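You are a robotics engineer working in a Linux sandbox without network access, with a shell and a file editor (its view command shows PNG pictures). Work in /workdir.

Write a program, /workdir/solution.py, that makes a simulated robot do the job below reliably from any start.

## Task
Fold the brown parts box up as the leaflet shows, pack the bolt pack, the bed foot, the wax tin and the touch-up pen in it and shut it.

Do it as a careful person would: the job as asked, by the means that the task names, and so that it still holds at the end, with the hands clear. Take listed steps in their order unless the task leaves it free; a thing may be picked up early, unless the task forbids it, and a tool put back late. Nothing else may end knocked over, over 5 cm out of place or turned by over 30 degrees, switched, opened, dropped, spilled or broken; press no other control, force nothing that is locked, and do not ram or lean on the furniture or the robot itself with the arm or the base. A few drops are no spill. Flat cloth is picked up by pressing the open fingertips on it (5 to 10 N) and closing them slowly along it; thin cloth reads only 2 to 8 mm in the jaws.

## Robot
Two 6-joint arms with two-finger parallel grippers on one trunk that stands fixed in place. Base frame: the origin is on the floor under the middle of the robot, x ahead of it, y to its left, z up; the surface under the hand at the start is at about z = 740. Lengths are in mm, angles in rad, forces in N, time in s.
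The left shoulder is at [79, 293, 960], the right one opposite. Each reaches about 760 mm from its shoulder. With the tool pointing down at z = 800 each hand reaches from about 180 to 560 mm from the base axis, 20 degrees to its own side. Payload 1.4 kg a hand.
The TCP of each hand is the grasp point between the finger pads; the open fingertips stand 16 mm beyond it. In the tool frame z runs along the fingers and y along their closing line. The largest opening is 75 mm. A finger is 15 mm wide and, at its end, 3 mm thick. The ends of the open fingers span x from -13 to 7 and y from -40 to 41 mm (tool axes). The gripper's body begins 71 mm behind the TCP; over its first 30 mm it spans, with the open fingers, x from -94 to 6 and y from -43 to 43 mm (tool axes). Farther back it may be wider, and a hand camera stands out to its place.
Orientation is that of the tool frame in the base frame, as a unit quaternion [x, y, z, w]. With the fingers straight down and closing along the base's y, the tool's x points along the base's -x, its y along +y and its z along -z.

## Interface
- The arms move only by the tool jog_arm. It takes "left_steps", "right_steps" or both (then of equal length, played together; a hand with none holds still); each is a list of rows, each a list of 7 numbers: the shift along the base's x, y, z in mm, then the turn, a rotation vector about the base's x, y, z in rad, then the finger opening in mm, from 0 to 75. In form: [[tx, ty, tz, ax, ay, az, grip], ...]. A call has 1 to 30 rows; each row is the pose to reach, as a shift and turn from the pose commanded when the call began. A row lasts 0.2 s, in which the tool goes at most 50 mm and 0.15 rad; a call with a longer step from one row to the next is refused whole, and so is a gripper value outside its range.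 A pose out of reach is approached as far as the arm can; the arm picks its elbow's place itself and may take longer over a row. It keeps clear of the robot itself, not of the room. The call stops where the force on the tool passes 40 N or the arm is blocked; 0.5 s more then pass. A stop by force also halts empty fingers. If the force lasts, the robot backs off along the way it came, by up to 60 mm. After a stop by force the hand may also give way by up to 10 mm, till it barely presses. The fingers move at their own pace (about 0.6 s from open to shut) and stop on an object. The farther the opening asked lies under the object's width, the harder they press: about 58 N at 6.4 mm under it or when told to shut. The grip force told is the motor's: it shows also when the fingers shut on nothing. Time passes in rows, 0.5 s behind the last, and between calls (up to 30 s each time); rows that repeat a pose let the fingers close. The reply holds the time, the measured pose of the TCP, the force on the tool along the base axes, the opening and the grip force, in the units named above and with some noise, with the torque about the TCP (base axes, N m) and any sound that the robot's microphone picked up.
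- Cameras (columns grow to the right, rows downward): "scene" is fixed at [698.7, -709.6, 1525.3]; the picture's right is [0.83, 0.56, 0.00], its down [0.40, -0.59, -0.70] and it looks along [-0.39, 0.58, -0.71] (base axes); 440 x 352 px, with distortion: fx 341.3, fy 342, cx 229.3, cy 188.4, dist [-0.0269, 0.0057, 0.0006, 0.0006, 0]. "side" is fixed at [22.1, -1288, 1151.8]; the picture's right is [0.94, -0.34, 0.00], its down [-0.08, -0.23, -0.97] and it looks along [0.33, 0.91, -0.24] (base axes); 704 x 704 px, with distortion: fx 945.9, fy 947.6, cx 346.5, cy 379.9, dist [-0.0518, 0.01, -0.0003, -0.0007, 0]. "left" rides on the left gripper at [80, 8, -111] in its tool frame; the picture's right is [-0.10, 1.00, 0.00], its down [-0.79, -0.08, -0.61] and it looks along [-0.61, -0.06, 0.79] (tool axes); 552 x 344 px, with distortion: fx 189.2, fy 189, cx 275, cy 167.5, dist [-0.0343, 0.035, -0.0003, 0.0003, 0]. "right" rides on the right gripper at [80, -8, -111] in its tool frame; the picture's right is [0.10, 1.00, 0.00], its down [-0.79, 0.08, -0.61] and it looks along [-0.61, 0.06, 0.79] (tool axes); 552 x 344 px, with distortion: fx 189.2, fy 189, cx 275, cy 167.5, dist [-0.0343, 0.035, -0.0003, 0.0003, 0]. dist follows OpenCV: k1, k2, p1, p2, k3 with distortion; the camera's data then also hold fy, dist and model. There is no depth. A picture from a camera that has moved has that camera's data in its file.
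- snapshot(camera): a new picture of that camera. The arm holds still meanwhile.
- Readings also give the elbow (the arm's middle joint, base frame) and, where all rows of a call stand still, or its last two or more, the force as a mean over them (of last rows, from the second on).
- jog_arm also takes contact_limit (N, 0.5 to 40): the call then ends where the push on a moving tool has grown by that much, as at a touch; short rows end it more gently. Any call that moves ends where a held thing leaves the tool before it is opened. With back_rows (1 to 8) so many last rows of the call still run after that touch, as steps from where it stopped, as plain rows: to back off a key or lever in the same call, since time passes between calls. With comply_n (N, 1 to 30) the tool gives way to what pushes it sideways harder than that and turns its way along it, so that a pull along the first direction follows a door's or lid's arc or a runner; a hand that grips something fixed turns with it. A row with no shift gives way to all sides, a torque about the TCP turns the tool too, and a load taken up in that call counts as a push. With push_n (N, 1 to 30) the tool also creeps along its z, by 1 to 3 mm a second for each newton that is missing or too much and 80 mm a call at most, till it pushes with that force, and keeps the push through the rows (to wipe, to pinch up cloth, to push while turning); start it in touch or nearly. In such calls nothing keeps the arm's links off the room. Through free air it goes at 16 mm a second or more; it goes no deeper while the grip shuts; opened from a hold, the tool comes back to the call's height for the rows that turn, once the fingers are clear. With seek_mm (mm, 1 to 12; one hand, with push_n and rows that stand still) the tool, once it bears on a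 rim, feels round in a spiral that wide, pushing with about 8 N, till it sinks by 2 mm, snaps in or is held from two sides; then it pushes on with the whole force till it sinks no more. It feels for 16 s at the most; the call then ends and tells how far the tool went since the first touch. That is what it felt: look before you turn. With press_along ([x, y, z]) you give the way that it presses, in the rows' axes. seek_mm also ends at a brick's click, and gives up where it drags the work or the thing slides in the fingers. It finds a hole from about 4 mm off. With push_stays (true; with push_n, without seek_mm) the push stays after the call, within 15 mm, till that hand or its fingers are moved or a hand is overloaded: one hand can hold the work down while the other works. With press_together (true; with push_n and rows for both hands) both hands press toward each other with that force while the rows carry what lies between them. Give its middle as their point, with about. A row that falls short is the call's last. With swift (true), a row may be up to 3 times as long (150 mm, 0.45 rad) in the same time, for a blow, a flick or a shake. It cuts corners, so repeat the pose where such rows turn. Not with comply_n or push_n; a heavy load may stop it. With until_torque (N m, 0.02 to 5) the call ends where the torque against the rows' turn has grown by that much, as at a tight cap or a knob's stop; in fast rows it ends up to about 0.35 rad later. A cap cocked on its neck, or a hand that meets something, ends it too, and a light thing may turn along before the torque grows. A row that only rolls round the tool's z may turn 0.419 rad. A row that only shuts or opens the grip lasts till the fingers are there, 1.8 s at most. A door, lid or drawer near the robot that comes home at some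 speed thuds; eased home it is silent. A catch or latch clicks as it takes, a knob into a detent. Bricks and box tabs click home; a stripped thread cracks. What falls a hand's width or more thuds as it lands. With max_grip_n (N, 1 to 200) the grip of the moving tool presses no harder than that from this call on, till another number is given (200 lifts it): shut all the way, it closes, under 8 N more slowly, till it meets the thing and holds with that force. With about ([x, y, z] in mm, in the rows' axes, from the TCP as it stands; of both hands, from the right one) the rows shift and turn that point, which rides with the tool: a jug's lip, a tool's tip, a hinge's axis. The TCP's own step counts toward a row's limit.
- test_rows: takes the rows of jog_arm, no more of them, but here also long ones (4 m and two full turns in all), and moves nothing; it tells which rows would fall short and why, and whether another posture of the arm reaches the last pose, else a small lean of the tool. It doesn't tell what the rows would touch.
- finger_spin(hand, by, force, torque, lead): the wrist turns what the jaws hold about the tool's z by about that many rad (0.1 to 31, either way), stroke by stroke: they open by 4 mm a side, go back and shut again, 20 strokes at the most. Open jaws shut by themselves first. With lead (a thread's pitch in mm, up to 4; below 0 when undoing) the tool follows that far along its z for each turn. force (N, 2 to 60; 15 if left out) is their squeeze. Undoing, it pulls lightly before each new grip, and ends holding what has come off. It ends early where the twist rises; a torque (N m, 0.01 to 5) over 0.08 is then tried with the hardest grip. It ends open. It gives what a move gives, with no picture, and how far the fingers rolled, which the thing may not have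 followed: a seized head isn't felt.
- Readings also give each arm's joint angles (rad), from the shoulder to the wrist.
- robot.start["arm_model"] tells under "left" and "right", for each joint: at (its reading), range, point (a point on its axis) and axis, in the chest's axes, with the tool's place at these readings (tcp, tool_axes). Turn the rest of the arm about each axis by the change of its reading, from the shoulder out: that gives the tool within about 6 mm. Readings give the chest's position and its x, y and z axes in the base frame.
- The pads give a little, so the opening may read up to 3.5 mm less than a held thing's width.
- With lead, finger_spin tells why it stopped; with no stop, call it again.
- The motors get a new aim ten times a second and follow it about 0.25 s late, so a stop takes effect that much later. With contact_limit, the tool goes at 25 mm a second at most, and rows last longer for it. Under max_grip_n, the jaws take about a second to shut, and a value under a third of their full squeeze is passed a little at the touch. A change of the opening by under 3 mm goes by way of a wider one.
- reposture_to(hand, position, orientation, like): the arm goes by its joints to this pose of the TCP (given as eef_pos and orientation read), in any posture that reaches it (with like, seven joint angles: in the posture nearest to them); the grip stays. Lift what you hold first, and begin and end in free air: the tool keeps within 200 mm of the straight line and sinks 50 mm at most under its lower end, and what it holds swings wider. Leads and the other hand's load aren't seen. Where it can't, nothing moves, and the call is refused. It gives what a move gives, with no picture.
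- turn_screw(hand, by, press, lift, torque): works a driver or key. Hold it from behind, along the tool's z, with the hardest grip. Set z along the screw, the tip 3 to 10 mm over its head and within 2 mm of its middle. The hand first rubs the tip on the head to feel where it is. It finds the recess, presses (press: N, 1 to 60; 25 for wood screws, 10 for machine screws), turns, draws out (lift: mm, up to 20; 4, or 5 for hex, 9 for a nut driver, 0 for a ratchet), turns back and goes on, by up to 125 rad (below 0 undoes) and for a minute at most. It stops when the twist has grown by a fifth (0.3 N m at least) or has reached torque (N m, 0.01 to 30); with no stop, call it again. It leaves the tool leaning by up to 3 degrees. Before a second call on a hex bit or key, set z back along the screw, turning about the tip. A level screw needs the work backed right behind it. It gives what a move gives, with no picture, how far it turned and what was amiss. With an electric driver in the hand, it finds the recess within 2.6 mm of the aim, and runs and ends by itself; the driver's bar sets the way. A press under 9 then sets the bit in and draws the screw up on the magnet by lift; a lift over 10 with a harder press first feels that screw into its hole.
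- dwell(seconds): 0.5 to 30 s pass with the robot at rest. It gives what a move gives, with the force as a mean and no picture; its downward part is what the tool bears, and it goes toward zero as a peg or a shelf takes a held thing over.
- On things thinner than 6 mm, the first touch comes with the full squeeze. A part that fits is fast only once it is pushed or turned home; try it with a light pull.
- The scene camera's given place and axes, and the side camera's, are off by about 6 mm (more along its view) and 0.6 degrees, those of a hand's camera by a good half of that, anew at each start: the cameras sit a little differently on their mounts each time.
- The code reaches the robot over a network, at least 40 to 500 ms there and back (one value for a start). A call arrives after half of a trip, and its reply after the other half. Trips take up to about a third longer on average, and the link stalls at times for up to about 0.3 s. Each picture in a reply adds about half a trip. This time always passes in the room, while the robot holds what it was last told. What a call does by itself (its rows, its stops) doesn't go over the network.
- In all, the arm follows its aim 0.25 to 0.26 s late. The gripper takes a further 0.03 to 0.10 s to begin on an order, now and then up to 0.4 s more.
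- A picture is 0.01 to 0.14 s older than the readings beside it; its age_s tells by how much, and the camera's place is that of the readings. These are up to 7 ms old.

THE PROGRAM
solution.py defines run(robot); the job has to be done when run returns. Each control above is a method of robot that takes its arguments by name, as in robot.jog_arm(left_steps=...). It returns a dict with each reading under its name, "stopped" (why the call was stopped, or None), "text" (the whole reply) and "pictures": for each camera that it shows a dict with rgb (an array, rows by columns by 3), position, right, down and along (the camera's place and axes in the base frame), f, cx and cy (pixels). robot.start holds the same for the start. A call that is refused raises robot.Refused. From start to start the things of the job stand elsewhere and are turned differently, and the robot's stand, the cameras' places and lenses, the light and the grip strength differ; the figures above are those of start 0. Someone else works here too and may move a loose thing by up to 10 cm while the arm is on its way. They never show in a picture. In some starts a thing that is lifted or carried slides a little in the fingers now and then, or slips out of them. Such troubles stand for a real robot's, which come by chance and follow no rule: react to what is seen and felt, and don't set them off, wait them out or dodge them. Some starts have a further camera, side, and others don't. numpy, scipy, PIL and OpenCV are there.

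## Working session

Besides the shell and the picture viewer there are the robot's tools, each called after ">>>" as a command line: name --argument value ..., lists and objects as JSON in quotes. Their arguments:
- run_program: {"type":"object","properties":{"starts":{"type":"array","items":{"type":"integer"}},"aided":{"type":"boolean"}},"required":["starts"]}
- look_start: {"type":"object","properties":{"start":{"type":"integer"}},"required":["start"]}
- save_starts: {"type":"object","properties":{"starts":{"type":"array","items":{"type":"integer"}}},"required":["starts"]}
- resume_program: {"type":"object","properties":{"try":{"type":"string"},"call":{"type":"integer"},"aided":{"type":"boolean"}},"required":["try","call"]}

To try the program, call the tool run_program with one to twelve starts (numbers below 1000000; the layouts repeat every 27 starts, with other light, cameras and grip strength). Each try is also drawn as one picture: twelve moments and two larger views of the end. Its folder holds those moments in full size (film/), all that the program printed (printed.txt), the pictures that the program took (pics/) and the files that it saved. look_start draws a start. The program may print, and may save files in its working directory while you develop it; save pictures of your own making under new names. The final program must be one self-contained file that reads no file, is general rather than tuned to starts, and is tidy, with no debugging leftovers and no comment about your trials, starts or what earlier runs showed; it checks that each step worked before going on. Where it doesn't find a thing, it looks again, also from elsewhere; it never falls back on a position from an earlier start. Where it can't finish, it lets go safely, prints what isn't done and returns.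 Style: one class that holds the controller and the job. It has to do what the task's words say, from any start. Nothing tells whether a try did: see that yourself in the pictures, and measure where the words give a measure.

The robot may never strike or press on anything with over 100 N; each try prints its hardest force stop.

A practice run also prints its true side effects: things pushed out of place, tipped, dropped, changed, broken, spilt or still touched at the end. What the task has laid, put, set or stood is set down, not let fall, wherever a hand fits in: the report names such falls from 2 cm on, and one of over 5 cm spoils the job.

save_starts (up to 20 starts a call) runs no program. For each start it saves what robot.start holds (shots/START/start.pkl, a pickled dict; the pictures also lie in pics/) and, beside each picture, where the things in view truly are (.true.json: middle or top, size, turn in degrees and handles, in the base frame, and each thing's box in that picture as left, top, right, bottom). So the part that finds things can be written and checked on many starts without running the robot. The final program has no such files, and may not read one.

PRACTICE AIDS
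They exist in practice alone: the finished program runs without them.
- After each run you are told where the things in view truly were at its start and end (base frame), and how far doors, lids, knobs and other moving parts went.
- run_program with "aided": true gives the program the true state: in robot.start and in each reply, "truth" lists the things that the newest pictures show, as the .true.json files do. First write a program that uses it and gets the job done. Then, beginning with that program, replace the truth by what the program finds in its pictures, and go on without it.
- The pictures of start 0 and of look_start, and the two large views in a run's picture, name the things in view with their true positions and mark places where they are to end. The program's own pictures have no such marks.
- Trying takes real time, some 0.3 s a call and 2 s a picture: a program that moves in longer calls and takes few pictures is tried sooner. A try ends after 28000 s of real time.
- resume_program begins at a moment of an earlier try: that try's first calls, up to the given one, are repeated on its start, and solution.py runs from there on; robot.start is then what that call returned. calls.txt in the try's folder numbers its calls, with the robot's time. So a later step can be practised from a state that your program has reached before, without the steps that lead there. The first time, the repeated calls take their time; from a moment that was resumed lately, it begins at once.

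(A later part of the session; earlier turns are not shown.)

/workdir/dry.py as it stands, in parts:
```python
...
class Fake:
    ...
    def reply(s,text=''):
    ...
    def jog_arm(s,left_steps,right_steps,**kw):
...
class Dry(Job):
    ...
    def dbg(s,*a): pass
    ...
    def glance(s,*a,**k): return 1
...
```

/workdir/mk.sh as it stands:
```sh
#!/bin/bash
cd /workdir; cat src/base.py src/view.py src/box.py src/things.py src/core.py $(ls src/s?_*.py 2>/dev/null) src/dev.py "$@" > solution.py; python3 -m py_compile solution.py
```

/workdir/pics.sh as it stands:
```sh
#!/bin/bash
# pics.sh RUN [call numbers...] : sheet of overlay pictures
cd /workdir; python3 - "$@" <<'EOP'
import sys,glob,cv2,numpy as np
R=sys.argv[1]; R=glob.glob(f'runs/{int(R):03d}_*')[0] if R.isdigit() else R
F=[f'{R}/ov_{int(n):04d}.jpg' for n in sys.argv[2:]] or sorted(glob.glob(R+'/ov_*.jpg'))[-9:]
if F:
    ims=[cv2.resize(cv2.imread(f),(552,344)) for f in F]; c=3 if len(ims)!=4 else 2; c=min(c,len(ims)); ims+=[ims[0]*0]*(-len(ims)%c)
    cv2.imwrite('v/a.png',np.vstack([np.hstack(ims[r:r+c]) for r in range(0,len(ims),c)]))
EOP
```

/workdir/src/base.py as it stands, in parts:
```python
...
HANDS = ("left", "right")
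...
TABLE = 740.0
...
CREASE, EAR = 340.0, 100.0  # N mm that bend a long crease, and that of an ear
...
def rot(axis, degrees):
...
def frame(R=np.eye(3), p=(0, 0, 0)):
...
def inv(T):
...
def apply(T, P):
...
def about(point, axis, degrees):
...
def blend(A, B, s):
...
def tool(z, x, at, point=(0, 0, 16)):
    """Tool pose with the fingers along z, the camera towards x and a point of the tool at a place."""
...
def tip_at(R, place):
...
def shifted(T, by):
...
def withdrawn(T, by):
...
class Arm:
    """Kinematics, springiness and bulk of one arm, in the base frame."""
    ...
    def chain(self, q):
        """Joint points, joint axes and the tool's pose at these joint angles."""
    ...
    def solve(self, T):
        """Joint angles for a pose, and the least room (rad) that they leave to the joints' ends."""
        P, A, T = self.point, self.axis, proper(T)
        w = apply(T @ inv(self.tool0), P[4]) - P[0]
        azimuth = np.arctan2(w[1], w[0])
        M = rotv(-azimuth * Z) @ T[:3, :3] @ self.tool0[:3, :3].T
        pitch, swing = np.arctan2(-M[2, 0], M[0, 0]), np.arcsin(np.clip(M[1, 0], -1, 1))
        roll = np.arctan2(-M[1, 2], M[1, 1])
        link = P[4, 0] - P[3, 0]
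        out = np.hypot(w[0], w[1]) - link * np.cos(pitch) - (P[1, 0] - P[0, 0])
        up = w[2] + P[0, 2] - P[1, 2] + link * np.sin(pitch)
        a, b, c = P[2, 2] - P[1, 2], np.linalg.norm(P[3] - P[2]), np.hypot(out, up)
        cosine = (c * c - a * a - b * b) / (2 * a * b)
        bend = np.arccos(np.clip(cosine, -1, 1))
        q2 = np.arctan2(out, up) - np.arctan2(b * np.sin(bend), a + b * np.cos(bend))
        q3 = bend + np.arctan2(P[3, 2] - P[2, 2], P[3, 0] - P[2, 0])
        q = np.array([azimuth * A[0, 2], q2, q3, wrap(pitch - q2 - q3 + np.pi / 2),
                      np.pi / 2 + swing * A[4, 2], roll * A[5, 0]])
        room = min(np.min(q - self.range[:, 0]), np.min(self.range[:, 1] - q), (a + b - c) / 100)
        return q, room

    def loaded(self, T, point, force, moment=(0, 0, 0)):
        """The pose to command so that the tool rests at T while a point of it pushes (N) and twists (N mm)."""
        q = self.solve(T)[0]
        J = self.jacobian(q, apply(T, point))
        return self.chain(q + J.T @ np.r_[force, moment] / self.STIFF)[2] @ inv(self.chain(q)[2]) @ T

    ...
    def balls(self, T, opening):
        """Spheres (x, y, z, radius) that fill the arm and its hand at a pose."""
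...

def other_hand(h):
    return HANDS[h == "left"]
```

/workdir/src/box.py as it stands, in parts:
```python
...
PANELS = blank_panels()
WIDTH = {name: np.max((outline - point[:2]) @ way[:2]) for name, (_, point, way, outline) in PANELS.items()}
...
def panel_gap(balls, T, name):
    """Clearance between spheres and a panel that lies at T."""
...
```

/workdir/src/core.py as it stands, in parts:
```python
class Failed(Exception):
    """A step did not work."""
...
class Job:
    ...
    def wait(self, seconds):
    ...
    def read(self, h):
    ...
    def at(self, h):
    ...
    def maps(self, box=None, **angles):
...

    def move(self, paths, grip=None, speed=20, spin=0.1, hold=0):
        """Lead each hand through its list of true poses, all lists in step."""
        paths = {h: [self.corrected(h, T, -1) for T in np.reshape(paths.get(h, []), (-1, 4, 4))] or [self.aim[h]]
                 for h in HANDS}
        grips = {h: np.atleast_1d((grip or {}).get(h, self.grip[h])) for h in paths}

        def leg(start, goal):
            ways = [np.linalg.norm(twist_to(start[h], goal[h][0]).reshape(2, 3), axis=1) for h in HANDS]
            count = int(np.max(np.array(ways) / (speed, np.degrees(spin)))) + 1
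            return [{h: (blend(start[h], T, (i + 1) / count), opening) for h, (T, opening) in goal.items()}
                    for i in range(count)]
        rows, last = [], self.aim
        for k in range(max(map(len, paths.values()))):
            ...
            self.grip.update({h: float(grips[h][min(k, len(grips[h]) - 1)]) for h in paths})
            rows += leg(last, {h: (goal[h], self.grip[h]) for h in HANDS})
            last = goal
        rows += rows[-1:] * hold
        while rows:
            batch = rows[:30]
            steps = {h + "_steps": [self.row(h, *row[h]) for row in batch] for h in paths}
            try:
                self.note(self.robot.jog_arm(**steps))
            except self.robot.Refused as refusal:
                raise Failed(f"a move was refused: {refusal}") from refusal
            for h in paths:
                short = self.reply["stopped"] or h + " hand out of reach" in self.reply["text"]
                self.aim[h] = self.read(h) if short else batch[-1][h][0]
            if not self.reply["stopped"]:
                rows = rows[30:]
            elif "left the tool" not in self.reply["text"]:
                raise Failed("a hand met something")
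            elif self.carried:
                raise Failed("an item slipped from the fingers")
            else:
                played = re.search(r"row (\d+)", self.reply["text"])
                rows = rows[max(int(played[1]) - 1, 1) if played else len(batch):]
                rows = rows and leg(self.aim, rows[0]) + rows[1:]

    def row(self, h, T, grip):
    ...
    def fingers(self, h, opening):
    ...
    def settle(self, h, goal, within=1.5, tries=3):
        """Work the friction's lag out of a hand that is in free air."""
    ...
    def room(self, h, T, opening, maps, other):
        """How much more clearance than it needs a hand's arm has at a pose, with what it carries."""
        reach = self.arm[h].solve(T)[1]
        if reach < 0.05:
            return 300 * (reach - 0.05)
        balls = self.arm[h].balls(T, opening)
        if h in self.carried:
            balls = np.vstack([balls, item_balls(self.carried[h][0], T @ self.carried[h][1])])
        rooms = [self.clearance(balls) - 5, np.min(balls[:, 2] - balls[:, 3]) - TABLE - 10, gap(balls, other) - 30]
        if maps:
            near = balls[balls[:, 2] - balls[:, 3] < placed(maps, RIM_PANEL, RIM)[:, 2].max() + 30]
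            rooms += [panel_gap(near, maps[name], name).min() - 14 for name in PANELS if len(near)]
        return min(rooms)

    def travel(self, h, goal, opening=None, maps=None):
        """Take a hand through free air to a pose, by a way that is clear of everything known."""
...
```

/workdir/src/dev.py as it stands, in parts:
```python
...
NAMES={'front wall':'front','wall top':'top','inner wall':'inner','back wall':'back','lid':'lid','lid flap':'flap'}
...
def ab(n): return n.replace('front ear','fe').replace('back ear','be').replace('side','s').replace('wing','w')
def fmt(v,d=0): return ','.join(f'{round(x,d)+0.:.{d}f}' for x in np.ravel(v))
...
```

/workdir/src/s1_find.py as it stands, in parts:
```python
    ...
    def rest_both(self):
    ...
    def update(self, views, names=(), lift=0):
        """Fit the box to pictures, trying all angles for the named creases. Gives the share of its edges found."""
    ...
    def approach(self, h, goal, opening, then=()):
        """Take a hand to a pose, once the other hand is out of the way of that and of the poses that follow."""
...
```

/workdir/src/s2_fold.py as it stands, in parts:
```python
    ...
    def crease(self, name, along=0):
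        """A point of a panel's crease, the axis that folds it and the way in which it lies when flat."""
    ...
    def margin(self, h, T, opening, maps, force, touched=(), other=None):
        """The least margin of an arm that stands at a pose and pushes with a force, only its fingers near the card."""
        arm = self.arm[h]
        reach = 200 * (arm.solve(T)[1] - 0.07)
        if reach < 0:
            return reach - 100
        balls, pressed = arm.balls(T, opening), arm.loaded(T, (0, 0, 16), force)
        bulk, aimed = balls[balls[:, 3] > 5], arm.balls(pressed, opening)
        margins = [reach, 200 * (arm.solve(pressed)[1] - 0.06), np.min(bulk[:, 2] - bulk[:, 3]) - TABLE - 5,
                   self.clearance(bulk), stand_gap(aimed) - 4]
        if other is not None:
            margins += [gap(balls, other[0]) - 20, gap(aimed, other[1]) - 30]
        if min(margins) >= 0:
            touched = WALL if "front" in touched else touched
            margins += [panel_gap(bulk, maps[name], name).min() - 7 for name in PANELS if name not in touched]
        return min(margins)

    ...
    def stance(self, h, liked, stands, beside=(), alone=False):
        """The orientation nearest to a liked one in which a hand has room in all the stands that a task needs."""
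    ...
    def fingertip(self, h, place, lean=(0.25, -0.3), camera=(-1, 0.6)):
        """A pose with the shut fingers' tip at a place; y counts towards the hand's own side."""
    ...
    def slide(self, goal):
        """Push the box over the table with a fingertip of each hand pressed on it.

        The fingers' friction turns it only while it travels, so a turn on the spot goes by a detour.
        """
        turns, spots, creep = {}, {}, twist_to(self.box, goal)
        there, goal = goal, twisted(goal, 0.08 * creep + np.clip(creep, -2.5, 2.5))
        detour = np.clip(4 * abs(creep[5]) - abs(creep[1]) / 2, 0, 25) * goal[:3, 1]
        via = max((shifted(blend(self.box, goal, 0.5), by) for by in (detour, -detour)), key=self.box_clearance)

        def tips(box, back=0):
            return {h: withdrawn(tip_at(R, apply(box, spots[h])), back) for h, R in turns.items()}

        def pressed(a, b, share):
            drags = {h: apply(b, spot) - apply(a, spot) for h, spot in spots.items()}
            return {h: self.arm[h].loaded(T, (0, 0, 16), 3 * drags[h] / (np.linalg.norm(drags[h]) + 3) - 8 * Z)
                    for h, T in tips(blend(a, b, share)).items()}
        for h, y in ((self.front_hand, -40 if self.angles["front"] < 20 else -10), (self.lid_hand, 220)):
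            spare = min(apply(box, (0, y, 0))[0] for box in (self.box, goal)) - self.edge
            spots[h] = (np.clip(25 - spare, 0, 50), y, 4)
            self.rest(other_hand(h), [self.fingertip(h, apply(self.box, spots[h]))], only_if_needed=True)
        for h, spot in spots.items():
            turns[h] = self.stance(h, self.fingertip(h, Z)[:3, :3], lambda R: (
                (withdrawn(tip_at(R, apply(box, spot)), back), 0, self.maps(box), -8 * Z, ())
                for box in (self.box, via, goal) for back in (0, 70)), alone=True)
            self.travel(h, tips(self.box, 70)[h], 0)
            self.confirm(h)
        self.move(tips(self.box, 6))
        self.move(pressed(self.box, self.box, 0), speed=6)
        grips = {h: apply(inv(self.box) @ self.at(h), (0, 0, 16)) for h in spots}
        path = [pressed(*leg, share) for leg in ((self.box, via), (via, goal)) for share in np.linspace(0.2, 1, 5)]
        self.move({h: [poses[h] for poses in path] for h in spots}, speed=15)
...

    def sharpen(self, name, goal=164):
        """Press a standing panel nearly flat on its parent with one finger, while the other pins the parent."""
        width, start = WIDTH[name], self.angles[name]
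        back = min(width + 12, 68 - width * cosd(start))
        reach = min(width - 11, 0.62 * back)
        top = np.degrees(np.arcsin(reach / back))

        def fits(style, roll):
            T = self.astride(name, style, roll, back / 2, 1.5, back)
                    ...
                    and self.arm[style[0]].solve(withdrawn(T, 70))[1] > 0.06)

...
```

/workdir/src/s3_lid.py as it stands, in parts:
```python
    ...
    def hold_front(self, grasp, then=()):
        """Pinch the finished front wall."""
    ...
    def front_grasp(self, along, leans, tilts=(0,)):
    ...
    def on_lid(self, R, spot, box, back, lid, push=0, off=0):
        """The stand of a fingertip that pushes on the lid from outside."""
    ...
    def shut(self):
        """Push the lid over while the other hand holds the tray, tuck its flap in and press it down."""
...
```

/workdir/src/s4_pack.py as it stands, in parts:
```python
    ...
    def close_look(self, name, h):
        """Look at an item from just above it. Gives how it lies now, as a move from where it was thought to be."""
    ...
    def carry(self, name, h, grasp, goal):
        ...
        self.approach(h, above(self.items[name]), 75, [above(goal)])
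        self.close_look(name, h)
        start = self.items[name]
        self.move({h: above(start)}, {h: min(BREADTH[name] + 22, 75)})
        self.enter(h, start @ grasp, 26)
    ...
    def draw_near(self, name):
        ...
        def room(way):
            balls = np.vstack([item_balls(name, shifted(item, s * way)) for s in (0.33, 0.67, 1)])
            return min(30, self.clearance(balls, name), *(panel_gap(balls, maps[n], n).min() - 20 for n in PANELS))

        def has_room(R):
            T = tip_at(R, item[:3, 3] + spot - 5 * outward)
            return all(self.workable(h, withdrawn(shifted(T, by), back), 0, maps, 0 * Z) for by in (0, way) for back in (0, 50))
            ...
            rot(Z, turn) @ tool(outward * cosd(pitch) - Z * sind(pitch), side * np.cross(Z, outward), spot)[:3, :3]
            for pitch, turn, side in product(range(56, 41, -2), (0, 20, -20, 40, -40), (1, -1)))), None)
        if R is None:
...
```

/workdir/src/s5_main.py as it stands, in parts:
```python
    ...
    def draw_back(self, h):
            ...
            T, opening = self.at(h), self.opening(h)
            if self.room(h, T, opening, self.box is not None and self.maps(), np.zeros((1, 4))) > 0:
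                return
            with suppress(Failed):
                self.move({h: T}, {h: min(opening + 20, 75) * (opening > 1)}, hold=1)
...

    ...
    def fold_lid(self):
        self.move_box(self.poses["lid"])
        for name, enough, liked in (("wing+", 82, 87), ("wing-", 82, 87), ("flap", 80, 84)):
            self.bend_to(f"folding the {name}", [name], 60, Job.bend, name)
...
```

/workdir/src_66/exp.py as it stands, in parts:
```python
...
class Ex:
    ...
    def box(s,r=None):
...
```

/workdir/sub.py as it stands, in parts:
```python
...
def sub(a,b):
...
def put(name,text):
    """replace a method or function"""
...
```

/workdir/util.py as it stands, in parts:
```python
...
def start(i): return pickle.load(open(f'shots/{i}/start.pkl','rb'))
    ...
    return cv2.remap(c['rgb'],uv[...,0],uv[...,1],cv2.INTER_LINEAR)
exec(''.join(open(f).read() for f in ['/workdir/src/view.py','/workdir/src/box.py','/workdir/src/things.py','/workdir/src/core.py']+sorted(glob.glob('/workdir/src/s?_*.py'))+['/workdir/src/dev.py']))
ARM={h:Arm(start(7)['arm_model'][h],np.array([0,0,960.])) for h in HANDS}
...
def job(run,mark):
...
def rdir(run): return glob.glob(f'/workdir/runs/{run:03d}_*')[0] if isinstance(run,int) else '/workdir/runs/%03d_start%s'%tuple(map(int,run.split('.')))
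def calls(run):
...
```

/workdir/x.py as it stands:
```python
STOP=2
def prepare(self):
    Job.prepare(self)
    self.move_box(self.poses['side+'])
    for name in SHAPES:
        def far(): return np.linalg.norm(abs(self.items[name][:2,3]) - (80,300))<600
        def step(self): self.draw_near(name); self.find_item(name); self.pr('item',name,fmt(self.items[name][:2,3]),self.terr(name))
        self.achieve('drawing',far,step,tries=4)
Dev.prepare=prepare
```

```bash
cd /workdir && cat > e.py <<'E'
from sub import *
sub('''            for h in paths:
                short = self.reply["stopped"] or h + " hand out of reach" in self.reply["text"]
                self.aim[h] = self.read(h) if short else batch[-1][h][0]
            if not self.reply["stopped"]:
                rows = rows[30:]
            elif "left the tool" not in self.reply["text"]:
                raise Failed("a hand met something")
            elif self.carried:
                raise Failed("an item slipped from the fingers")
            else:
                played = re.search(r"row (\\d+)", self.reply["text"])
                rows = rows[max(int(played[1]) - 1, 1) if played else len(batch):]
                rows = rows and leg(self.aim, rows[0]) + rows[1:]
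''','''            stopped, cut_short = self.reply["stopped"], re.search(r"row (\\d+)", self.reply["text"])
            played = int(cut_short[1]) if cut_short else len(batch)
            self.aim = {h: self.read(h) if stopped else batch[:played][-1][h][0] for h in HANDS}
            if stopped and "left the tool" not in self.reply["text"]:
                raise Failed("a hand met something")
            if stopped and self.carried:
                raise Failed("an item slipped from the fingers")
            rows = rows[max(played - bool(stopped), 1):]
            rows = rows and leg(self.aim, rows[0]) + rows[1:]
''')
sub('''            return [{h: (blend(start[h], T, (i + 1) / count), opening) for h, (T, opening) in goal.items()}
                    for i in range(count)]
''','''            return [{h: (self.arm[h].within_reach(blend(start[h], T, (i + 1) / count)), opening)
                     for h, (T, opening) in goal.items()} for i in range(count)]
''')
sub("bend = np.arccos(np.clip(cosine, -1, 1))","bend = np.arccos(np.clip(cosine, -1, 0.99))")
sub('''    def loaded(self, T, point, force, moment=(0, 0, 0)):
        """The pose to command''','''    def within_reach(self, T):
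        """A pose drawn back as far as it has to be for the arm not to be overstretched."""
        q, room = self.solve(T)
        return T if room > 0.015 else frame(T[:3, :3], self.chain(q)[2][:3, 3])

    def loaded(self, T, point, force, moment=(0, 0, 0)):
        """The pose to command''')
sub('''            if self.room(h, T, opening, self.box is not None and self.maps(), np.zeros((1, 4))) > 0:
                return
''','''            balls = self.arm[h].balls(T, opening)
            if lowest(balls) > 32 and (self.box is None or box_gap(balls, self.maps()) > 14):
                return
''')
sub('''def other_hand(h):''','''def lowest(balls):
    """How high the lowest of some spheres is over the table."""
    return np.min(balls[:, 2] - balls[:, 3]) - TABLE


def other_hand(h):''')
sub("np.min(balls[:, 2] - balls[:, 3]) - TABLE - 10,","lowest(balls) - 10,")
sub("np.min(bulk[:, 2] - bulk[:, 3]) - TABLE - 5,","lowest(bulk) - 5,")
sub("*(panel_gap(balls, maps[n], n).min() - 20 for n in PANELS))","box_gap(balls, maps) - 20)")
open('/workdir/src/box.py','a').write('''

def box_gap(balls, maps):
    return min(panel_gap(balls, maps[name], name).min() for name in PANELS)
''')
sub("            return {h: withdrawn(tip_at(R, apply(box, spots[h])), back) for h, R in turns.items()}",
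    "            return {h: riding(box, h, R, back) for h, R in turns.items()}")
sub('''        def tips(box, back=0):''','''        def riding(box, h, R, back):
            return box @ inv(via) @ withdrawn(tip_at(R, apply(via, spots[h])), back)

        def tips(box, back=0):''')
sub("(withdrawn(tip_at(R, apply(box, spot)), back), 0, self.maps(box), -8 * Z, ())","(riding(box, h, R, back), 0, self.maps(box), -9 * Z, ())")
sub('''        for h, spot in spots.items():
            turns[h]''','''        for h in spots:
            turns[h]''')
sub('''        def pressed(a, b, share):
            drags = {h: apply(b, spot) - apply(a, spot) for h, spot in spots.items()}
            return {h: self.arm[h].loaded(T, (0, 0, 16), 3 * drags[h] / (np.linalg.norm(drags[h]) + 3) - 8 * Z)
                    for h, T in tips(blend(a, b, share)).items()}
''','''        def pressed(a, b, share):
            ways = {h: np.linalg.norm(apply(goal, spot) - apply(self.box, spot)) + 1 for h, spot in spots.items()}
            poses = tips(blend(a, b, share))
            for h, spot in spots.items():
                drag, press = apply(b, spot) - apply(a, spot), 3 + 10 * ways[h] / sum(ways.values())
                poses[h] = self.arm[h].loaded(poses[h], (0, 0, 16), press * (0.38 * drag / (np.linalg.norm(drag) + 3) - Z))
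            return poses
''')
sub('''        The fingers' friction turns it only while it travels, so a turn on the spot goes by a detour.
''','''        The fingers' friction hardly turns it on the spot: so it goes by a detour, and the finger that has farther
        to go presses harder.
''')
sub('''        self.close_look(name, h)
        T = tip_at(R, self.items[name][:3, 3] + spot)
''','''        self.close_look(name, h)
        T = tip_at(R, self.items[name][:3, 3] + spot)
''')
sub("for pitch, turn, side in product(range(56, 41, -2)","for pitch, turn, side in product(range(54, 41, -2)")
sub("spot - 5 * outward","spot - 2 * outward")
E
python3 e.py; cat src/s3_lid.py; tail -22 runs/073_start60/log.txt | cut -c1-170
```

```text
    def press_home(self):
        """Press on the front wall's ridge until the inner wall's tabs click into the base."""
        h = self.front_hand
        for along in (0, 45, -45):
            place = apply(self.box, (along, -92.5, 56))
            R = self.stance(h, self.fingertip(h, Z, (0.1, 0), (0, 1))[:3, :3], lambda R: (
                (withdrawn(tip_at(R, place), by), 0, self.maps(), -14 * Z, ()) for by in (0, 40)), alone=True)
            T = tip_at(R, place)
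            self.approach(h, withdrawn(T, 35), 0)
            self.confirm(h)
            self.enter(h, T, 12)
            for press in (4, 9, 15):
                self.move({h: self.arm[h].loaded(shifted(T, -3 * Z), (0, 0, 16), -press * Z)}, speed=5)
            self.dbg('ridge',h)
            self.move({h: [T, withdrawn(T, 40)]})
            if self.clicks >= 2:
                return

    # The lid

    def hold_front(self, grasp, then=()):
        """Pinch the finished front wall."""
        h = self.front_hand
        self.approach(h, withdrawn(grasp, 55), 44, then)
        self.confirm(h)
        self.enter(h, grasp, 38)
        self.settle(h, grasp)
        if not 4 < self.fingers(h, 0) < 14:
            raise Failed("the fingers missed the front wall")

    def front_grasp(self, along, leans, tilts=(0,)):
        foot, axis, _ = self.crease("front")
        for lean in leans:
            grasp = self.box @ tool((lean, 0, -1), -X, (along, -93, 26))
            if all(self.workable(self.front_hand, about(foot, axis, -tilt) @ withdrawn(grasp, by), 8,
                                 self.maps(about(foot, axis, -tilt) @ self.box), -Z, ("side-", "top", "front", "inner",
                                                                                     "front ear+", "front ear-"))
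                   for tilt, by in [(0, 55)] + [(tilt, 0) for tilt in tilts]):
                return grasp
        raise Cramped("the front wall is out of reach")

    def on_lid(self, R, spot, box, back, lid, push=0, off=0):
        """The stand of a fingertip that pushes on the lid from outside."""
        maps = self.maps(box, back=back, lid=lid)
        normal = maps["lid"][:3, 2]
        T = shifted(self.touching("lid", R, spot, maps["lid"]), -off * normal)
        return T, 0, {name: shifted(M, 5 * normal) for name, M in maps.items()}, push * normal, ()

    def raise_back(self):
        """Tip the tray up by its front wall, put a fingertip under the lid and lay the tray down against it."""
        h, o, box = self.lid_hand, self.front_hand, self.box
        foot, axis, _ = self.crease("front")
        grasp = self.front_grasp(-20, (0.35, 0.2, 0.5, 0, 0.7), (0, 25, 50))

        def tipped(T, tilt):
            return about(foot, axis, -tilt) @ T

        def stand(R, tilt, *state):
            return self.on_lid(R, (0, 170 + tilt / 5), tipped(box, tilt), *state)
        way = [(50, 0, 0, 0, 22), (50, 10, 3, 2), *((tilt, 62 - tilt, 4, 4.5) for tilt in (38, 25, 12, 0)),
               (0, 75, 5, 5), (0, 90, 8, 5.5), (0, 90, 15, 8)]
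        R = self.stance(h, self.fingertip(h, Z, (0.3, -1.6), (0, -1))[:3, :3],
                        lambda R: (stand(R, *step) for step in way[::2]), [grasp], alone=True)
        first = withdrawn(stand(R, *way[0])[0], 25)
        self.rest(o, [first], only_if_needed=True)
        self.stand_by(h, [self.maps(tipped(box, tilt)) for tilt in (0, 15, 30, 40, 50)])
        self.hold_front(grasp)
        self.move({o: [tipped(grasp, tilt) for tilt in range(10, 51, 10)]})
        self.dbg('tipped','scene')
        try:
            self.travel(h, first, 0, self.maps(tipped(box, 47)))
        except Failed:
            self.move({o: [tipped(grasp, tilt) for tilt in range(40, -1, -10)]})
            raise
        for step in way:
            T, _, _, force, _ = stand(R, *step)
            self.move({h: self.arm[h].loaded(T, (0, 0, 16), force),
                       o: self.arm[o].loaded(tipped(grasp, step[0]), (0, 0, 0), -force - 2 * Z, 100 * step[3] * axis)})
        self.wait(HOLD)
        self.dbg('raised',o)
        self.move({h: [stand(R, 0, back, 10)[0] for back in (80, 65, 50, 40)]})
        self.move({h: withdrawn(self.at(h), 40)})
        self.fingers(o, 40)
        self.move({o: withdrawn(grasp, 55)})
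        self.angles.update(back=42, lid=15)

    def stand_by(self, h, states):
        """Take a hand to the nearest place that is clear of the box in all of these states."""
        o = other_hand(h)
        other, side = self.arm[o].balls(self.at(o), 75), 1 if h == "left" else -1
        places = [self.fingertip(h, (x, side * y, z), lean, (-1, 0)) for y, x, z, lean in
                  product((330, 390, 450), (300, 240, 200), (900, 950), ((0.3, -0.4), (0, 0)))]
        rooms = [min(20, *(self.room(h, T, 0, maps, other) for maps in states)) for T in places]
        self.travel(h, places[np.argmax(rooms)], 0)

    def shut(self):
        """Push the lid over while the other hand holds the tray, tuck its flap in and press it down."""
        h, o, box = self.lid_hand, self.front_hand, self.box
        axis, grasp = self.crease("back")[1], self.front_grasp(-45, (0.6, 0.45, 0.75, 0.3))

        def stand(R, back, lid, *push):
            return self.on_lid(rot(axis, (back + lid - 60) / 2.6) @ R, (-20, 250), box, back, lid, *push)

        def push(back, lid, force, off=0):
            T, _, _, along, _ = stand(R, back, lid, force, off)
            self.move({h: self.arm[h].loaded(T, (0, 0, 16), along if back + lid < 120 else -force * Z)}, speed=12)
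        back, lid = self.angles["back"], self.angles["lid"]
        way = [(back, lid, 0, 12)] + [step for step in ((60, 20, 2), (75, 22, 3), (86, 28, 3), (88, 38, 4))
                                      if sum(step[:2]) > back + lid]
        R = self.stance(h, self.fingertip(h, Z, (0.3, -1.9), (-1, -0.5))[:3, :3],
                        lambda R: (stand(R, *step) for step in way[::2] + [(90, 90, 10)]), alone=True)
        self.fingers(h, 0)
        self.approach(h, withdrawn(stand(R, *way[0])[0], 25), 0)
        self.hold_front(grasp)
        self.move({o: self.arm[o].loaded(grasp, (0, 0, 0), 2 * box[:3, 1] - 3 * Z)})
        for step in way:
            push(*step)
        self.dbg('half',o)
        self.angles.update(back=88, lid=34)
        self.fingers(o, 24)
        self.move({o: [withdrawn(about(grasp[:3, 3], axis, 12) @ grasp, 40),
                       shifted(withdrawn(about(grasp[:3, 3], axis, 20) @ grasp, 55), -100 * box[:3, 1])]}, {o: [24, 75]})
        for step in ((88, 50, 4), (88, 62, 3), (88, 77, 3)):
            push(*step)
        self.angles.update(back=88, lid=75)
        self.glance("lid")
        tuck = self.box @ tool((0.2, 1.3, -1), (-1, 1, 1), (0, -112, 68))
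        self.travel(o, withdrawn(tuck, 30), 0)
        self.move({o: tuck})
        self.settle(o, tuck)
        self.move({o: shifted(tuck, 38 * self.box[:3, 1])}, speed=5)
        self.dbg('tuck',o)
        push(88, 81, 3)
        self.dbg('down',o)
        self.move({o: withdrawn(tuck, 60)})
        push(90, 90, 5)
        push(90, 90, 12)
        self.wait(30)
        self.dbg('pressed',o)
        self.move({h: [self.at(h), shifted(self.at(h), 20 * Z), shifted(self.at(h), 70 * Z + 30 * box[:3, 1])]})
        self.angles.update(back=90, lid=90)
        self.rest_both()
        self.wait(10)
packed bed foot -43,-34,4 err -2,-4,7 z754
== packing the wax tin #0 M854 t=1477 real=1742 cpu=103
862 obs 0.82 box 412,37,2 mv 1,-1,0 err 2,1,1,0
item wax tin 595,373 err 4,6,-13 z750
close wax tin 9,8,0 err -5,-2,-14 z750
packed wax tin -43,36,4 err -2,3,38 z753
== packing the touch-up pen #0 M894 t=1527 real=1780 cpu=105
902 obs 0.81 box 411,38,1 mv 0,1,0 err 2,1,1,0
item touch-up pen 388,441 err 1,3,-3 z749
close touch-up pen 1,0,3 err 0,3,-0 z749
packed touch-up pen 1,2,4 err 1,1,-0 z752
941 obs 0.78 box 415,40,1 mv 3,2,-1 err 3,0,1,0
== shutting the lid #0 M933 t=1569 real=1813 cpu=106
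stance right 12 z 0.0,0.9,-0.5 cam -0.7,0.4,0.6
con l 0.85 -4,-1,1
956 half l tip -45,-91,25 g 8.9/60 | dB 2,0,1,0 flap=88 lid=34 w+=87
965 obs 0.68 box 415,41,1 mv 0,1,0 err 2,0,1,0 lid=75(76) be+=83(90)
972 tuck l tip 4,-77,63 g 0.2/42 | dB 2,0,1,0 flap=118 lid=76 s+=89 top=87
974 down l tip 4,-77,63 g 0.2/42 | dB 2,0,1,0 flap=126 lid=80
979 pressed l tip -5,-157,99 g 0.2/43 | dB 2,1,1,0 flap=89 lid=92
988 obs 0.79 box 413,42,1 mv -2,1,0 err 4,1,1,0 back=88(87) lid=90(90) w+=75(88) be-=82(89) w-=87(94)
== END #0 M984 t=1685 real=1898 cpu=109
```

```bash
cd /workdir && cat > t28.py <<'E'
from util import *
for run in ('73.60','73.74'):
  C=calls(run); j=job(run,26)
  for n in sorted(C)[-15:]:
    T={NAMES[t['name'][16:]]:t for t in C[n]['r']['truth'] if t['name'][16:] in NAMES}
    if C[n]['name']!='snapshot': print(n,C[n]['name'][:3],*[f"{ab(k)}={T[k]['now']}" for k in ('back','lid','flap','wing+','wing-','back ear+','back ear-','side+','side-') if k in T])
E
python3 t28.py | cut -c1-140;  ./pics.sh runs/073_start60 986 987
```

```text
975 jog back=90.5 lid=79.7 flap=96.0 w+=94.2 w-=87.6 be+=90.0 s+=89.4 s-=89.1
976 jog back=90.5 lid=91.6 flap=89.0 w+=94.2 w-=88.0 be+=90.0 s+=89.4 s-=89.4
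977 jog back=90.5 lid=91.6 flap=89.0 w+=94.2 w-=88.0 be+=90.0 s+=89.4 s-=89.4
978 dwe back=90.5 lid=91.6 flap=88.8 w+=94.2 w-=88.0 be+=90.0 s+=89.5 s-=89.5
980 jog back=87.4 lid=90.4 flap=88.8 w+=94.2 w-=87.9 be+=89.4 s+=89.5 s-=89.5
981 jog back=87.4 lid=90.4 flap=88.8 w+=94.2 w-=87.9 be+=89.4 s+=89.5 s-=89.5
982 jog back=87.4 lid=90.4 flap=88.8 w+=94.2 w-=87.9 be+=89.4 s+=89.5 s-=89.5
983 jog back=87.4 lid=90.4 flap=88.8 w+=94.2 w-=87.9 be+=89.4 s+=89.5 s-=89.5
984 dwe back=87.4 lid=90.4 flap=88.8 w+=94.2 w-=87.9 be+=89.4 s+=89.5 s-=89.5
999 jog back=90.4 lid=80.1 flap=95.8 w+=87.6 w-=87.6 be-=89.9 s+=89.0 s-=89.0
1000 jog back=90.5 lid=91.6 flap=88.8 w+=88.0 w-=88.0 be-=90.0 s+=89.4 s-=89.4
1001 jog back=90.5 lid=91.6 flap=88.8 w+=88.0 w-=88.0 be-=90.0 s+=89.4 s-=89.4
1002 dwe back=90.5 lid=91.6 flap=88.8 w+=88.0 w-=88.0 be-=90.0 s+=89.5 s-=89.5
1004 jog back=90.5 lid=91.6 flap=88.7 w+=88.0 w-=88.0 be-=90.0 s+=89.5 s-=89.5
1005 jog back=90.5 lid=91.6 flap=88.7 w+=88.0 w-=88.0 be-=90.0 s+=89.5 s-=89.5
1006 jog back=90.5 lid=91.6 flap=88.7 w+=88.0 w-=88.0 be-=90.0 s+=89.5 s-=89.5
1007 jog back=90.5 lid=91.6 flap=88.7 w+=88.0 w-=88.0 be-=90.0 s+=89.5 s-=89.5
1008 dwe back=90.5 lid=91.6 flap=88.7 w+=88.0 w-=88.0 be-=90.0 s+=89.5 s-=89.5
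```

View /workdir/v/a.png

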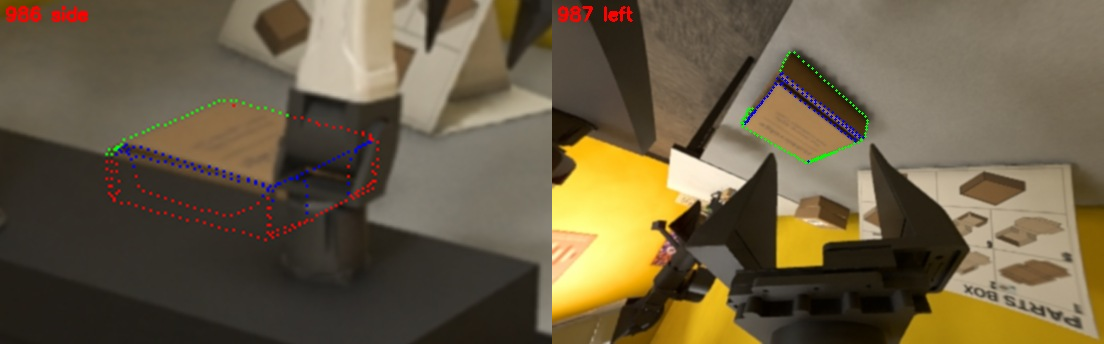

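```bash
cd /workdir && cat > t28.py <<'E'
from util import *
for d in sorted(glob.glob('runs/0[4-7]*')):
  if not os.path.exists(d+'/log.txt') or 'shutting' not in open(d+'/log.txt').read(): continue
  run='%d.%s'%(int(d[5:8]),d.split('start')[1])
  try: C=calls(run)
  except Exception: continue
  T={}
  for n in sorted(C): T.update({NAMES[t['name'][16:]]:t for t in C[n]['r'].get('truth',[]) if t['name'][16:] in NAMES})
  N=max(C)
  print(run,*[f"{ab(k)}={T[k]['now']}" for k in ('back','lid','flap','wing+','wing-','side+','side-','front','top','inner') if k in T],[N-n for n in C if 'click' in C[n]['r']['text'] and N-n<60])
E
python3 t28.py | cut -c1-140
```

```text
70.54 back=32.6 lid=46.8 flap=88.1 w+=87.2 w-=77.9 s+=89.0 s-=89.0 front=89.4 top=85.8 inner=93.4 []
71.76 back=39.1 lid=11.1 flap=99.1 w+=87.4 w-=84.6 s+=88.8 s-=88.8 front=89.5 top=79.9 inner=99.1 []
72.76 back=90.3 lid=91.9 flap=99.5 w+=88.0 w-=88.0 s+=89.5 s-=89.5 front=89.5 top=79.7 inner=99.3 []
73.60 back=87.4 lid=90.4 flap=88.8 w+=94.2 w-=87.9 s+=89.5 s-=89.5 front=89.4 top=87.3 inner=91.9 []
73.74 back=90.5 lid=91.6 flap=88.7 w+=88.0 w-=88.0 s+=89.5 s-=89.5 front=89.5 top=84.2 inner=95.0 []
```

```bash
cd /workdir && cat > e.py <<'E'
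from sub import *
put('shut','''    def shut(self):
        """Push the lid over while the other hand holds the tray, tuck its flap in and press it down."""
        h, o, box, axis = self.lid_hand, self.front_hand, self.box, self.crease("back")[1]

        def stand(R, back, lid, *push):
            return self.on_lid(rot(axis, (back + lid - 60) / 2.6) @ R, (-20, 250), box, back, lid, *push)

        def push(back, lid, force, off=0):
            T, _, _, along, _ = stand(R, back, lid, force, off)
            self.move({h: self.arm[h].loaded(T, (0, 0, 16), along if back + lid < 120 else -force * Z)}, speed=12)

        def push_through(*steps):
            for back, lid, force in steps:
                if back + lid > self.angles["back"] + self.angles["lid"]:
                    push(back, lid, force)
                    self.angles.update(back=back, lid=lid - 3)
        first = self.angles["back"], self.angles["lid"], 0, 12
        R = self.stance(h, self.fingertip(h, Z, (0.3, -1.9), (-1, -0.5))[:3, :3], lambda R: (
            stand(R, *step) for step in (first, (75, 22, 3), (88, 38, 4), (90, 90, 10))), alone=True)
        self.fingers(h, 0)
        self.approach(h, withdrawn(stand(R, *first)[0], 25), 0)
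        if sum(first[:2]) < 118:
            grasp = self.front_grasp(-45, (0.6, 0.45, 0.75, 0.3))
            self.hold_front(grasp)
            self.move({o: self.arm[o].loaded(grasp, (0, 0, 0), 2 * box[:3, 1] - 3 * Z)})
            push(*first)
            push_through((60, 20, 2), (75, 22, 3), (86, 28, 3), (88, 38, 4))
            self.dbg('half',o)
            self.fingers(o, 24)
            away = [withdrawn(about(grasp[:3, 3], axis, turn) @ grasp, by) for turn, by in ((12, 40), (20, 55))]
            self.move({o: [away[0], shifted(away[1], -100 * box[:3, 1])]}, {o: [24, 75]})
        push_through((88, 50, 4), (88, 62, 3), (88, 77, 3))
        if sum(first[:2]) < 169:
            push(88, 77, 3)
            self.glance("lid")
            tuck = self.box @ tool((0.2, 1.3, -1), (-1, 1, 1), (0, -112, 68))
            self.travel(o, withdrawn(tuck, 30), 0)
            self.move({o: tuck})
            self.settle(o, tuck)
            self.move({o: shifted(tuck, 38 * self.box[:3, 1])}, speed=5)
            push(88, 81, 3)
            self.dbg('down',o)
            self.move({o: withdrawn(tuck, 60)})
        push(90, 90, 5)
        push(90, 90, 12)
        self.wait(30)
        self.dbg('pressed',o)
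        self.move({h: [self.at(h), shifted(self.at(h), 20 * Z), shifted(self.at(h), 70 * Z + 30 * box[:3, 1])]}, speed=8)
        self.angles.update(back=90, lid=90)
        self.rest_both()
        self.wait(10)
''')
sub('''    def sharpen(self, name, goal=164):''','''    def sharpen(self, name):''')
sub("        width, start = WIDTH[name], self.angles[name]\n        back = min(","        width, start, goal = WIDTH[name], self.angles[name], 157 + 5 * self.attempt\n        back = min(")
sub('(("wing+", 82, 87), ("wing-", 82, 87), ("flap", 80, 84))','(("wing+", 80, 85), ("wing-", 80, 85), ("flap", 78, 82))')
E
python3 e.py
cat dryall.sh; (LATE=1 python3 dry.py 8 23 & python3 dry.py 1; wait) 2>&1 | sed 's/[a-z ]*>[-0-9,]*/./g' | cut -c1-330; grep -A16 'rolling the inner wall over #0' runs/073_start89/log.txt | grep -v '^con\|^stance' | cut -c1-150 | head -12
```

```text
#!/bin/bash
cd /workdir; echo ${@:-$(seq 0 26)} | xargs -n1 -P2 python3 dry.py 2>&1 | sort -n | sed -E 's/ p[a-z+-]+:[lr]-[34]\/(33|45|42)//g; s/ [fb]e[+-]:(0|5)\/(138|150)//g; s/ b[a-z+-]+:[lr]-[123]0\/(58|62)//g' | cut -c1-330
8.. drawpack@698:48,-219,16.. draw tin@632:54,-155,47.. t=400 n=156 cpu=17
1.. pfe+:r-3/42 pfe+:r-3/42 bs+:l-50/62t45 pfe-:r-3/42 pfe-:r-3/42 bs-:l-55/58t25 fe+:-8/138 fe-:-3/138 be+:-8/150 be-:2/150 binner:r-55/-45t25 bw+:l-50/58t45 bw-:l-50/49t45 sw-:l0/36 bflap:l-55/53t25. drawfoot@668:54,-196,-23... t=1208 n=437 cpu=29
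23.... draw tin@706:46,-218,-32.. t=372 n=150 cpu=16
== rolling the inner wall over #0 M430 t=792 real=886 cpu=49
446 ro want -93,72 75 trim 11,0 r tip 0,-92,69 g 75.1/0 | dB 4,1,0,0 be-=90 front=66 fe+=86 fe-=84 inner=17 s+=85 s-=80 top=44
449 ro want -88,73 75 trim 6,0 r tip 0,-89,70 g 75.1/0 | dB 4,1,0,0 front=69
453 ro want -93,64 54 trim 12,6 r tip 0,-92,65 g 54.2/0 | dB 4,1,0,0 front=75 fe+=88 fe-=86
455 ro want -91,58 48 trim 12,0 r tip 0,-91,52 g 47.9/0 | dB 4,1,0,0 front=71 inner=21 top=60
458 ro want -89,54 46 trim 8,0 r tip 0,-89,49 g 48.3/0 | dB 4,1,0,0 front=73 fe-=90 inner=24 top=66
461 ro want -86,50 44 trim 13,0 r tip 2,-85,44 g 44.6/2 | dB 4,1,0,0 front=79 fe-=101 inner=28 s-=85 top=71
465 ro want -85,46 42 trim 4,0 r tip 2,-87,40 g 44.6/1 | dB 4,1,0,0 fe+=89 fe-=93 inner=35 s+=90 s-=91 top=80
467 ro want -84,41 40 trim 3,1 r tip 1,-85,42 g 39.4/0 | dB 4,1,0,0 inner=46 top=73
470 ro want -85,31 35 trim 0,0 r tip 1,-86,6 g 35.7/1 | dB 4,1,0,0 front=89 fe-=90 inner=64 s-=90 top=94
472 ro want -87,24 28 trim 1,0 r tip 0,-86,3 g 28.9/1 | dB 4,1,0,0 inner=66
  !! 474 ['stopped in row 1 (right hand): the held thing left the tool; the commanded pose is now the measured one']
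```

```bash
cd /workdir && awk '/rolling the inner wall over #0/,/locking/' runs/073_start89/log.txt | grep 'obs\|rock 0\|click\|==' | cut -c1-130 | sed 's/| dB [-0-9,]*//; s/box.*err [-0-9,]*//'; grep -B3 -A1 '!! 536' runs/073_start74/log.txt | cut -c1-120; grep -n 'LINKED\|^STOPS\|^TRAY' -A1 src/box.py | cut -c1-200
```

```text
== rolling the inner wall over #0 M430 t=792 real=886 cpu=49
494 obs 0.85  front=52(52) top=83(49) inner=29(65) fe-=91(84)
== rolling the inner wall over #1 M490 t=863 real=978 cpu=52
548 obs 0.85  front=52(52) top=87(49) inner=26(66)
== rolling the inner wall over #2 M544 t=924 real=1059 cpu=54
603 obs 0.84  front=54(52) top=29(49) inner=86(66)
== rolling the inner wall over #3 M599 t=985 real=1139 cpu=56
660 obs 0.84  front=90(90) top=115(74) inner=74(104)
== locking the inner wall #0 M656 t=1048 real=1225 cpu=59
529 ro want -84,41 40 trim -10,12 r tip -2,-83,41 g 40.1/0 | dB 0,2,0,0 front=82 fe+=94 fe-=94 inner=53 s+=92 s-=92 top=
531 ro want -85,31 35 trim -9,0 r tip -5,-84,6 g 35.3/0 | dB 0,2,0,0 front=89 fe+=90 fe-=90 inner=58 top=97
535 ro want -87,24 28 trim -1,0 r tip -4,-85,6 g 28.9/4 | dB 0,2,0,0 inner=60
  !! 536 ['stopped in row 1 (left hand): the force on the tool passed its limit at 40 N (the readings are from after the
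rolling the inner wall over: a hand met something
47:LINKED = {**{name: [name, ear] for name, ear in HANDLES.items()}, "back": ["back", "lid"],
48-          **dict.fromkeys(("front", "top"), ["front", "top", "inner"])}
--
50:TRAY = {"side+": 89, "side-": 89, "front ear+": 90, "front ear-": 90, "front": 89.5, "top": 88, "inner": 92}
51:STOPS = {"back": 91, "lid": 93, "front": 92}
52-WALL = ("front", "top", "inner", "front ear+", "front ear-")
```

```bash
cd /workdir && for s in 60 61 64 74 89; do echo $s; awk '/rolling the inner wall over #0/,/locking|sliding/' runs/073_start$s/log.txt | grep 'want -8[4-9],\(41\|31\|2\|1\)\|rock 0' | sed 's/| dB [-0-9,]*//; s/ro want//; s/ [fb]e[+-]=[0-9]*//g; s/ s[+-]=[0-9]*//g; s/ [lr] tip//; s/trim //' | cut -c1-90 | head -$([ $s = 89 ] && echo 12 || echo 5); done; awk '/rolling the inner wall over #0/,/locking/' runs/073_start89/log.txt | grep '^rolling'
```

```text
60
532  -84,41 40 -16,2 0,-84,43 g 40.1/0  front=83 inner=35 top=82
536  -85,31 35 -12,0 -2,-82,5 g 35.2/2  front=89 inner=52 top=97
538  -87,24 28 -10,0 -3,-85,4 g 28.8/5  inner=61
61
474  -84,41 40 -17,12 0,-85,42 g 40.2/0  front=82 inner=53 top=72
478  -85,31 35 -8,0 -1,-82,10 g 35.5/1  front=88 top=97
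480  -87,24 28 -7,0 -1,-85,10 g 29.0/3  inner=60
64
488  -84,41 40 -8,0 -3,-84,41 g 39.7/2  front=80 inner=46 top=74
491  -85,31 35 -6,12 -3,-84,39 g 37.1/9  inner=50 top=72
494  -87,24 28 -2,0 -3,-85,3 g 28.6/1  front=89 inner=62 top=97
74
529  -84,41 40 -10,12 -2,-83,41 g 40.1/0  front=82 inner=53 top=72
531  -85,31 35 -9,0 -5,-84,6 g 35.3/0  front=89 inner=58 top=97
535  -87,24 28 -1,0 -4,-85,6 g 28.9/4  inner=60
575  -84,41 40 5,10 0,-86,44 g 40.4/3  front=78 inner=68 top=55
578  -85,31 35 -1,0 -2,-86,13 g 35.9/1  front=88 inner=63 top=90
89
467  -84,41 40 3,1 1,-85,42 g 39.4/0  inner=46 top=73
470  -85,31 35 0,0 1,-86,6 g 35.7/1  front=89 inner=64 top=94
472  -87,24 28 1,0 0,-86,3 g 28.9/1  inner=66
522  -84,41 40 20,3 0,-85,40 g 40.2/0  inner=71 top=52
525  -85,31 35 16,0 2,-85,28 g 35.4/1  front=85 inner=84 top=54
529  -87,24 28 2,0 0,-89,16 g 28.4/0  front=88 inner=90 top=70
578  -84,41 40 20,3 0,-85,40 g 40.5/0  inner=72 top=53
580  -85,31 35 19,3 2,-86,30 g 35.2/1  front=84 inner=84
584  -87,24 28 3,0 -1,-88,17 g 28.3/0  front=88 inner=88 top=71
634  -84,41 40 24,3 0,-83,39 g 40.1/1  inner=72 top=52
636  -85,31 35 22,3 3,-86,30 g 35.4/0  front=85 inner=84 top=54
640  -87,24 28 3,0 1,-90,17 g 28.3/0  front=88 inner=88 top=73
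```

```bash
cd /workdir && cat > t30.py <<'E'
from util import *
for run,a,b in (('73.89',473,486),('73.89',530,541),('73.89',641,652),('73.64',495,506),('73.60',539,550)):
  C=calls(run); j=job(run,max(k for k in (int(f.split('_')[-1][:-4]) for f in glob.glob(rdir(run)+'/mark_*')) if k<a)); h=j.front_hand; o=[]
  for n in range(a,b):
    if C[n]['name']=='snapshot': continue
    T={NAMES[t['name'][16:]]:t['now'] for t in C[n]['r']['truth'] if t['name'][16:] in NAMES}
    s=f"g{C[n]['r'][h+'_opening']:.0f}:"+fmt([T.get(k,0) for k in ('front','top','inner')])+'!'*C[n]['r']['text'].count('click')
    if not o or o[-1]!=s: o.append(s)
  print(run,*o)
E
python3 t30.py
```

```text
73.89 g22:89,85,80 g20:89,79,88 g11:90,70,109 g12:90,69,110 g9:90,69,111 g8:90,66,114 g9:90,69,111 g8:90,67,113
73.89 g19:89,74,97 g19:89,74,96 g11:90,70,108 g9:90,70,110 g8:90,69,111 g9:90,71,109 g9:90,68,112 g8:90,71,109
73.89 g19:89,74,96 g20:89,74,96 g19:89,74,96 g12:90,70,105 g12:90,70,106 g8:90,72,108 g9:90,74,106 g9:90,72,108
73.64 g21:89,84,81 g21:89,82,84 g11:90,70,108 g10:90,80,99!! g10:90,80,99 g9:90,81,100 g9:90,82,99 g9:90,83,98 g8:90,82,98
73.60 g21:89,80,87 g11:90,70,108 g9:90,68,112 g8:90,68,112 g9:90,70,110 g9:90,69,111 g8:90,72,108 g35:90,76,102
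```

```bash
cd /workdir && cat > e.py <<'E'
from sub import *
sub("def move(self, paths, grip=None, speed=20, spin=0.1, hold=0):","def move(self, paths, grip=None, speed=20, spin=0.1, hold=0, squeeze=200):")
sub("self.robot.jog_arm(**steps)","self.robot.jog_arm(**steps, max_grip_n=squeeze)")
sub('''        self.fingers(h, 0)
        for lean in (0, -5, 5, 0):
            self.move({h: self.loaded(h, about(foot, axis, -lean) @ T, foot, -14 * Z, CREASE * axis)}, speed=3)
            self.dbg(f'rock {lean}',h)
''','''        # Fingers that slip down the walls in a light grip draw the inner wall's tabs into their slots.
        self.move({h: self.loaded(h, shifted(T, 6 * Z), foot, 0 * Z, CREASE * axis)}, {h: 15}, speed=5)
        self.dbg('rock up',h)
        self.fingers(h, 0)
        for squeeze in takewhile(lambda _: self.clicks < 2, (26, 18, 12, 8)):
            self.move({h: self.loaded(h, shifted(T, -3 * Z), foot, -17 * Z, CREASE * axis)}, speed=4, hold=3, squeeze=squeeze)
            self.dbg(f'rock {squeeze}',h)
''')
E
python3 e.py; echo "RESUME=('73.89',430); STOP=5; VERBOSE=('rock',)" > x.py; ./mk.sh x.py
```

```text
(no output)
```

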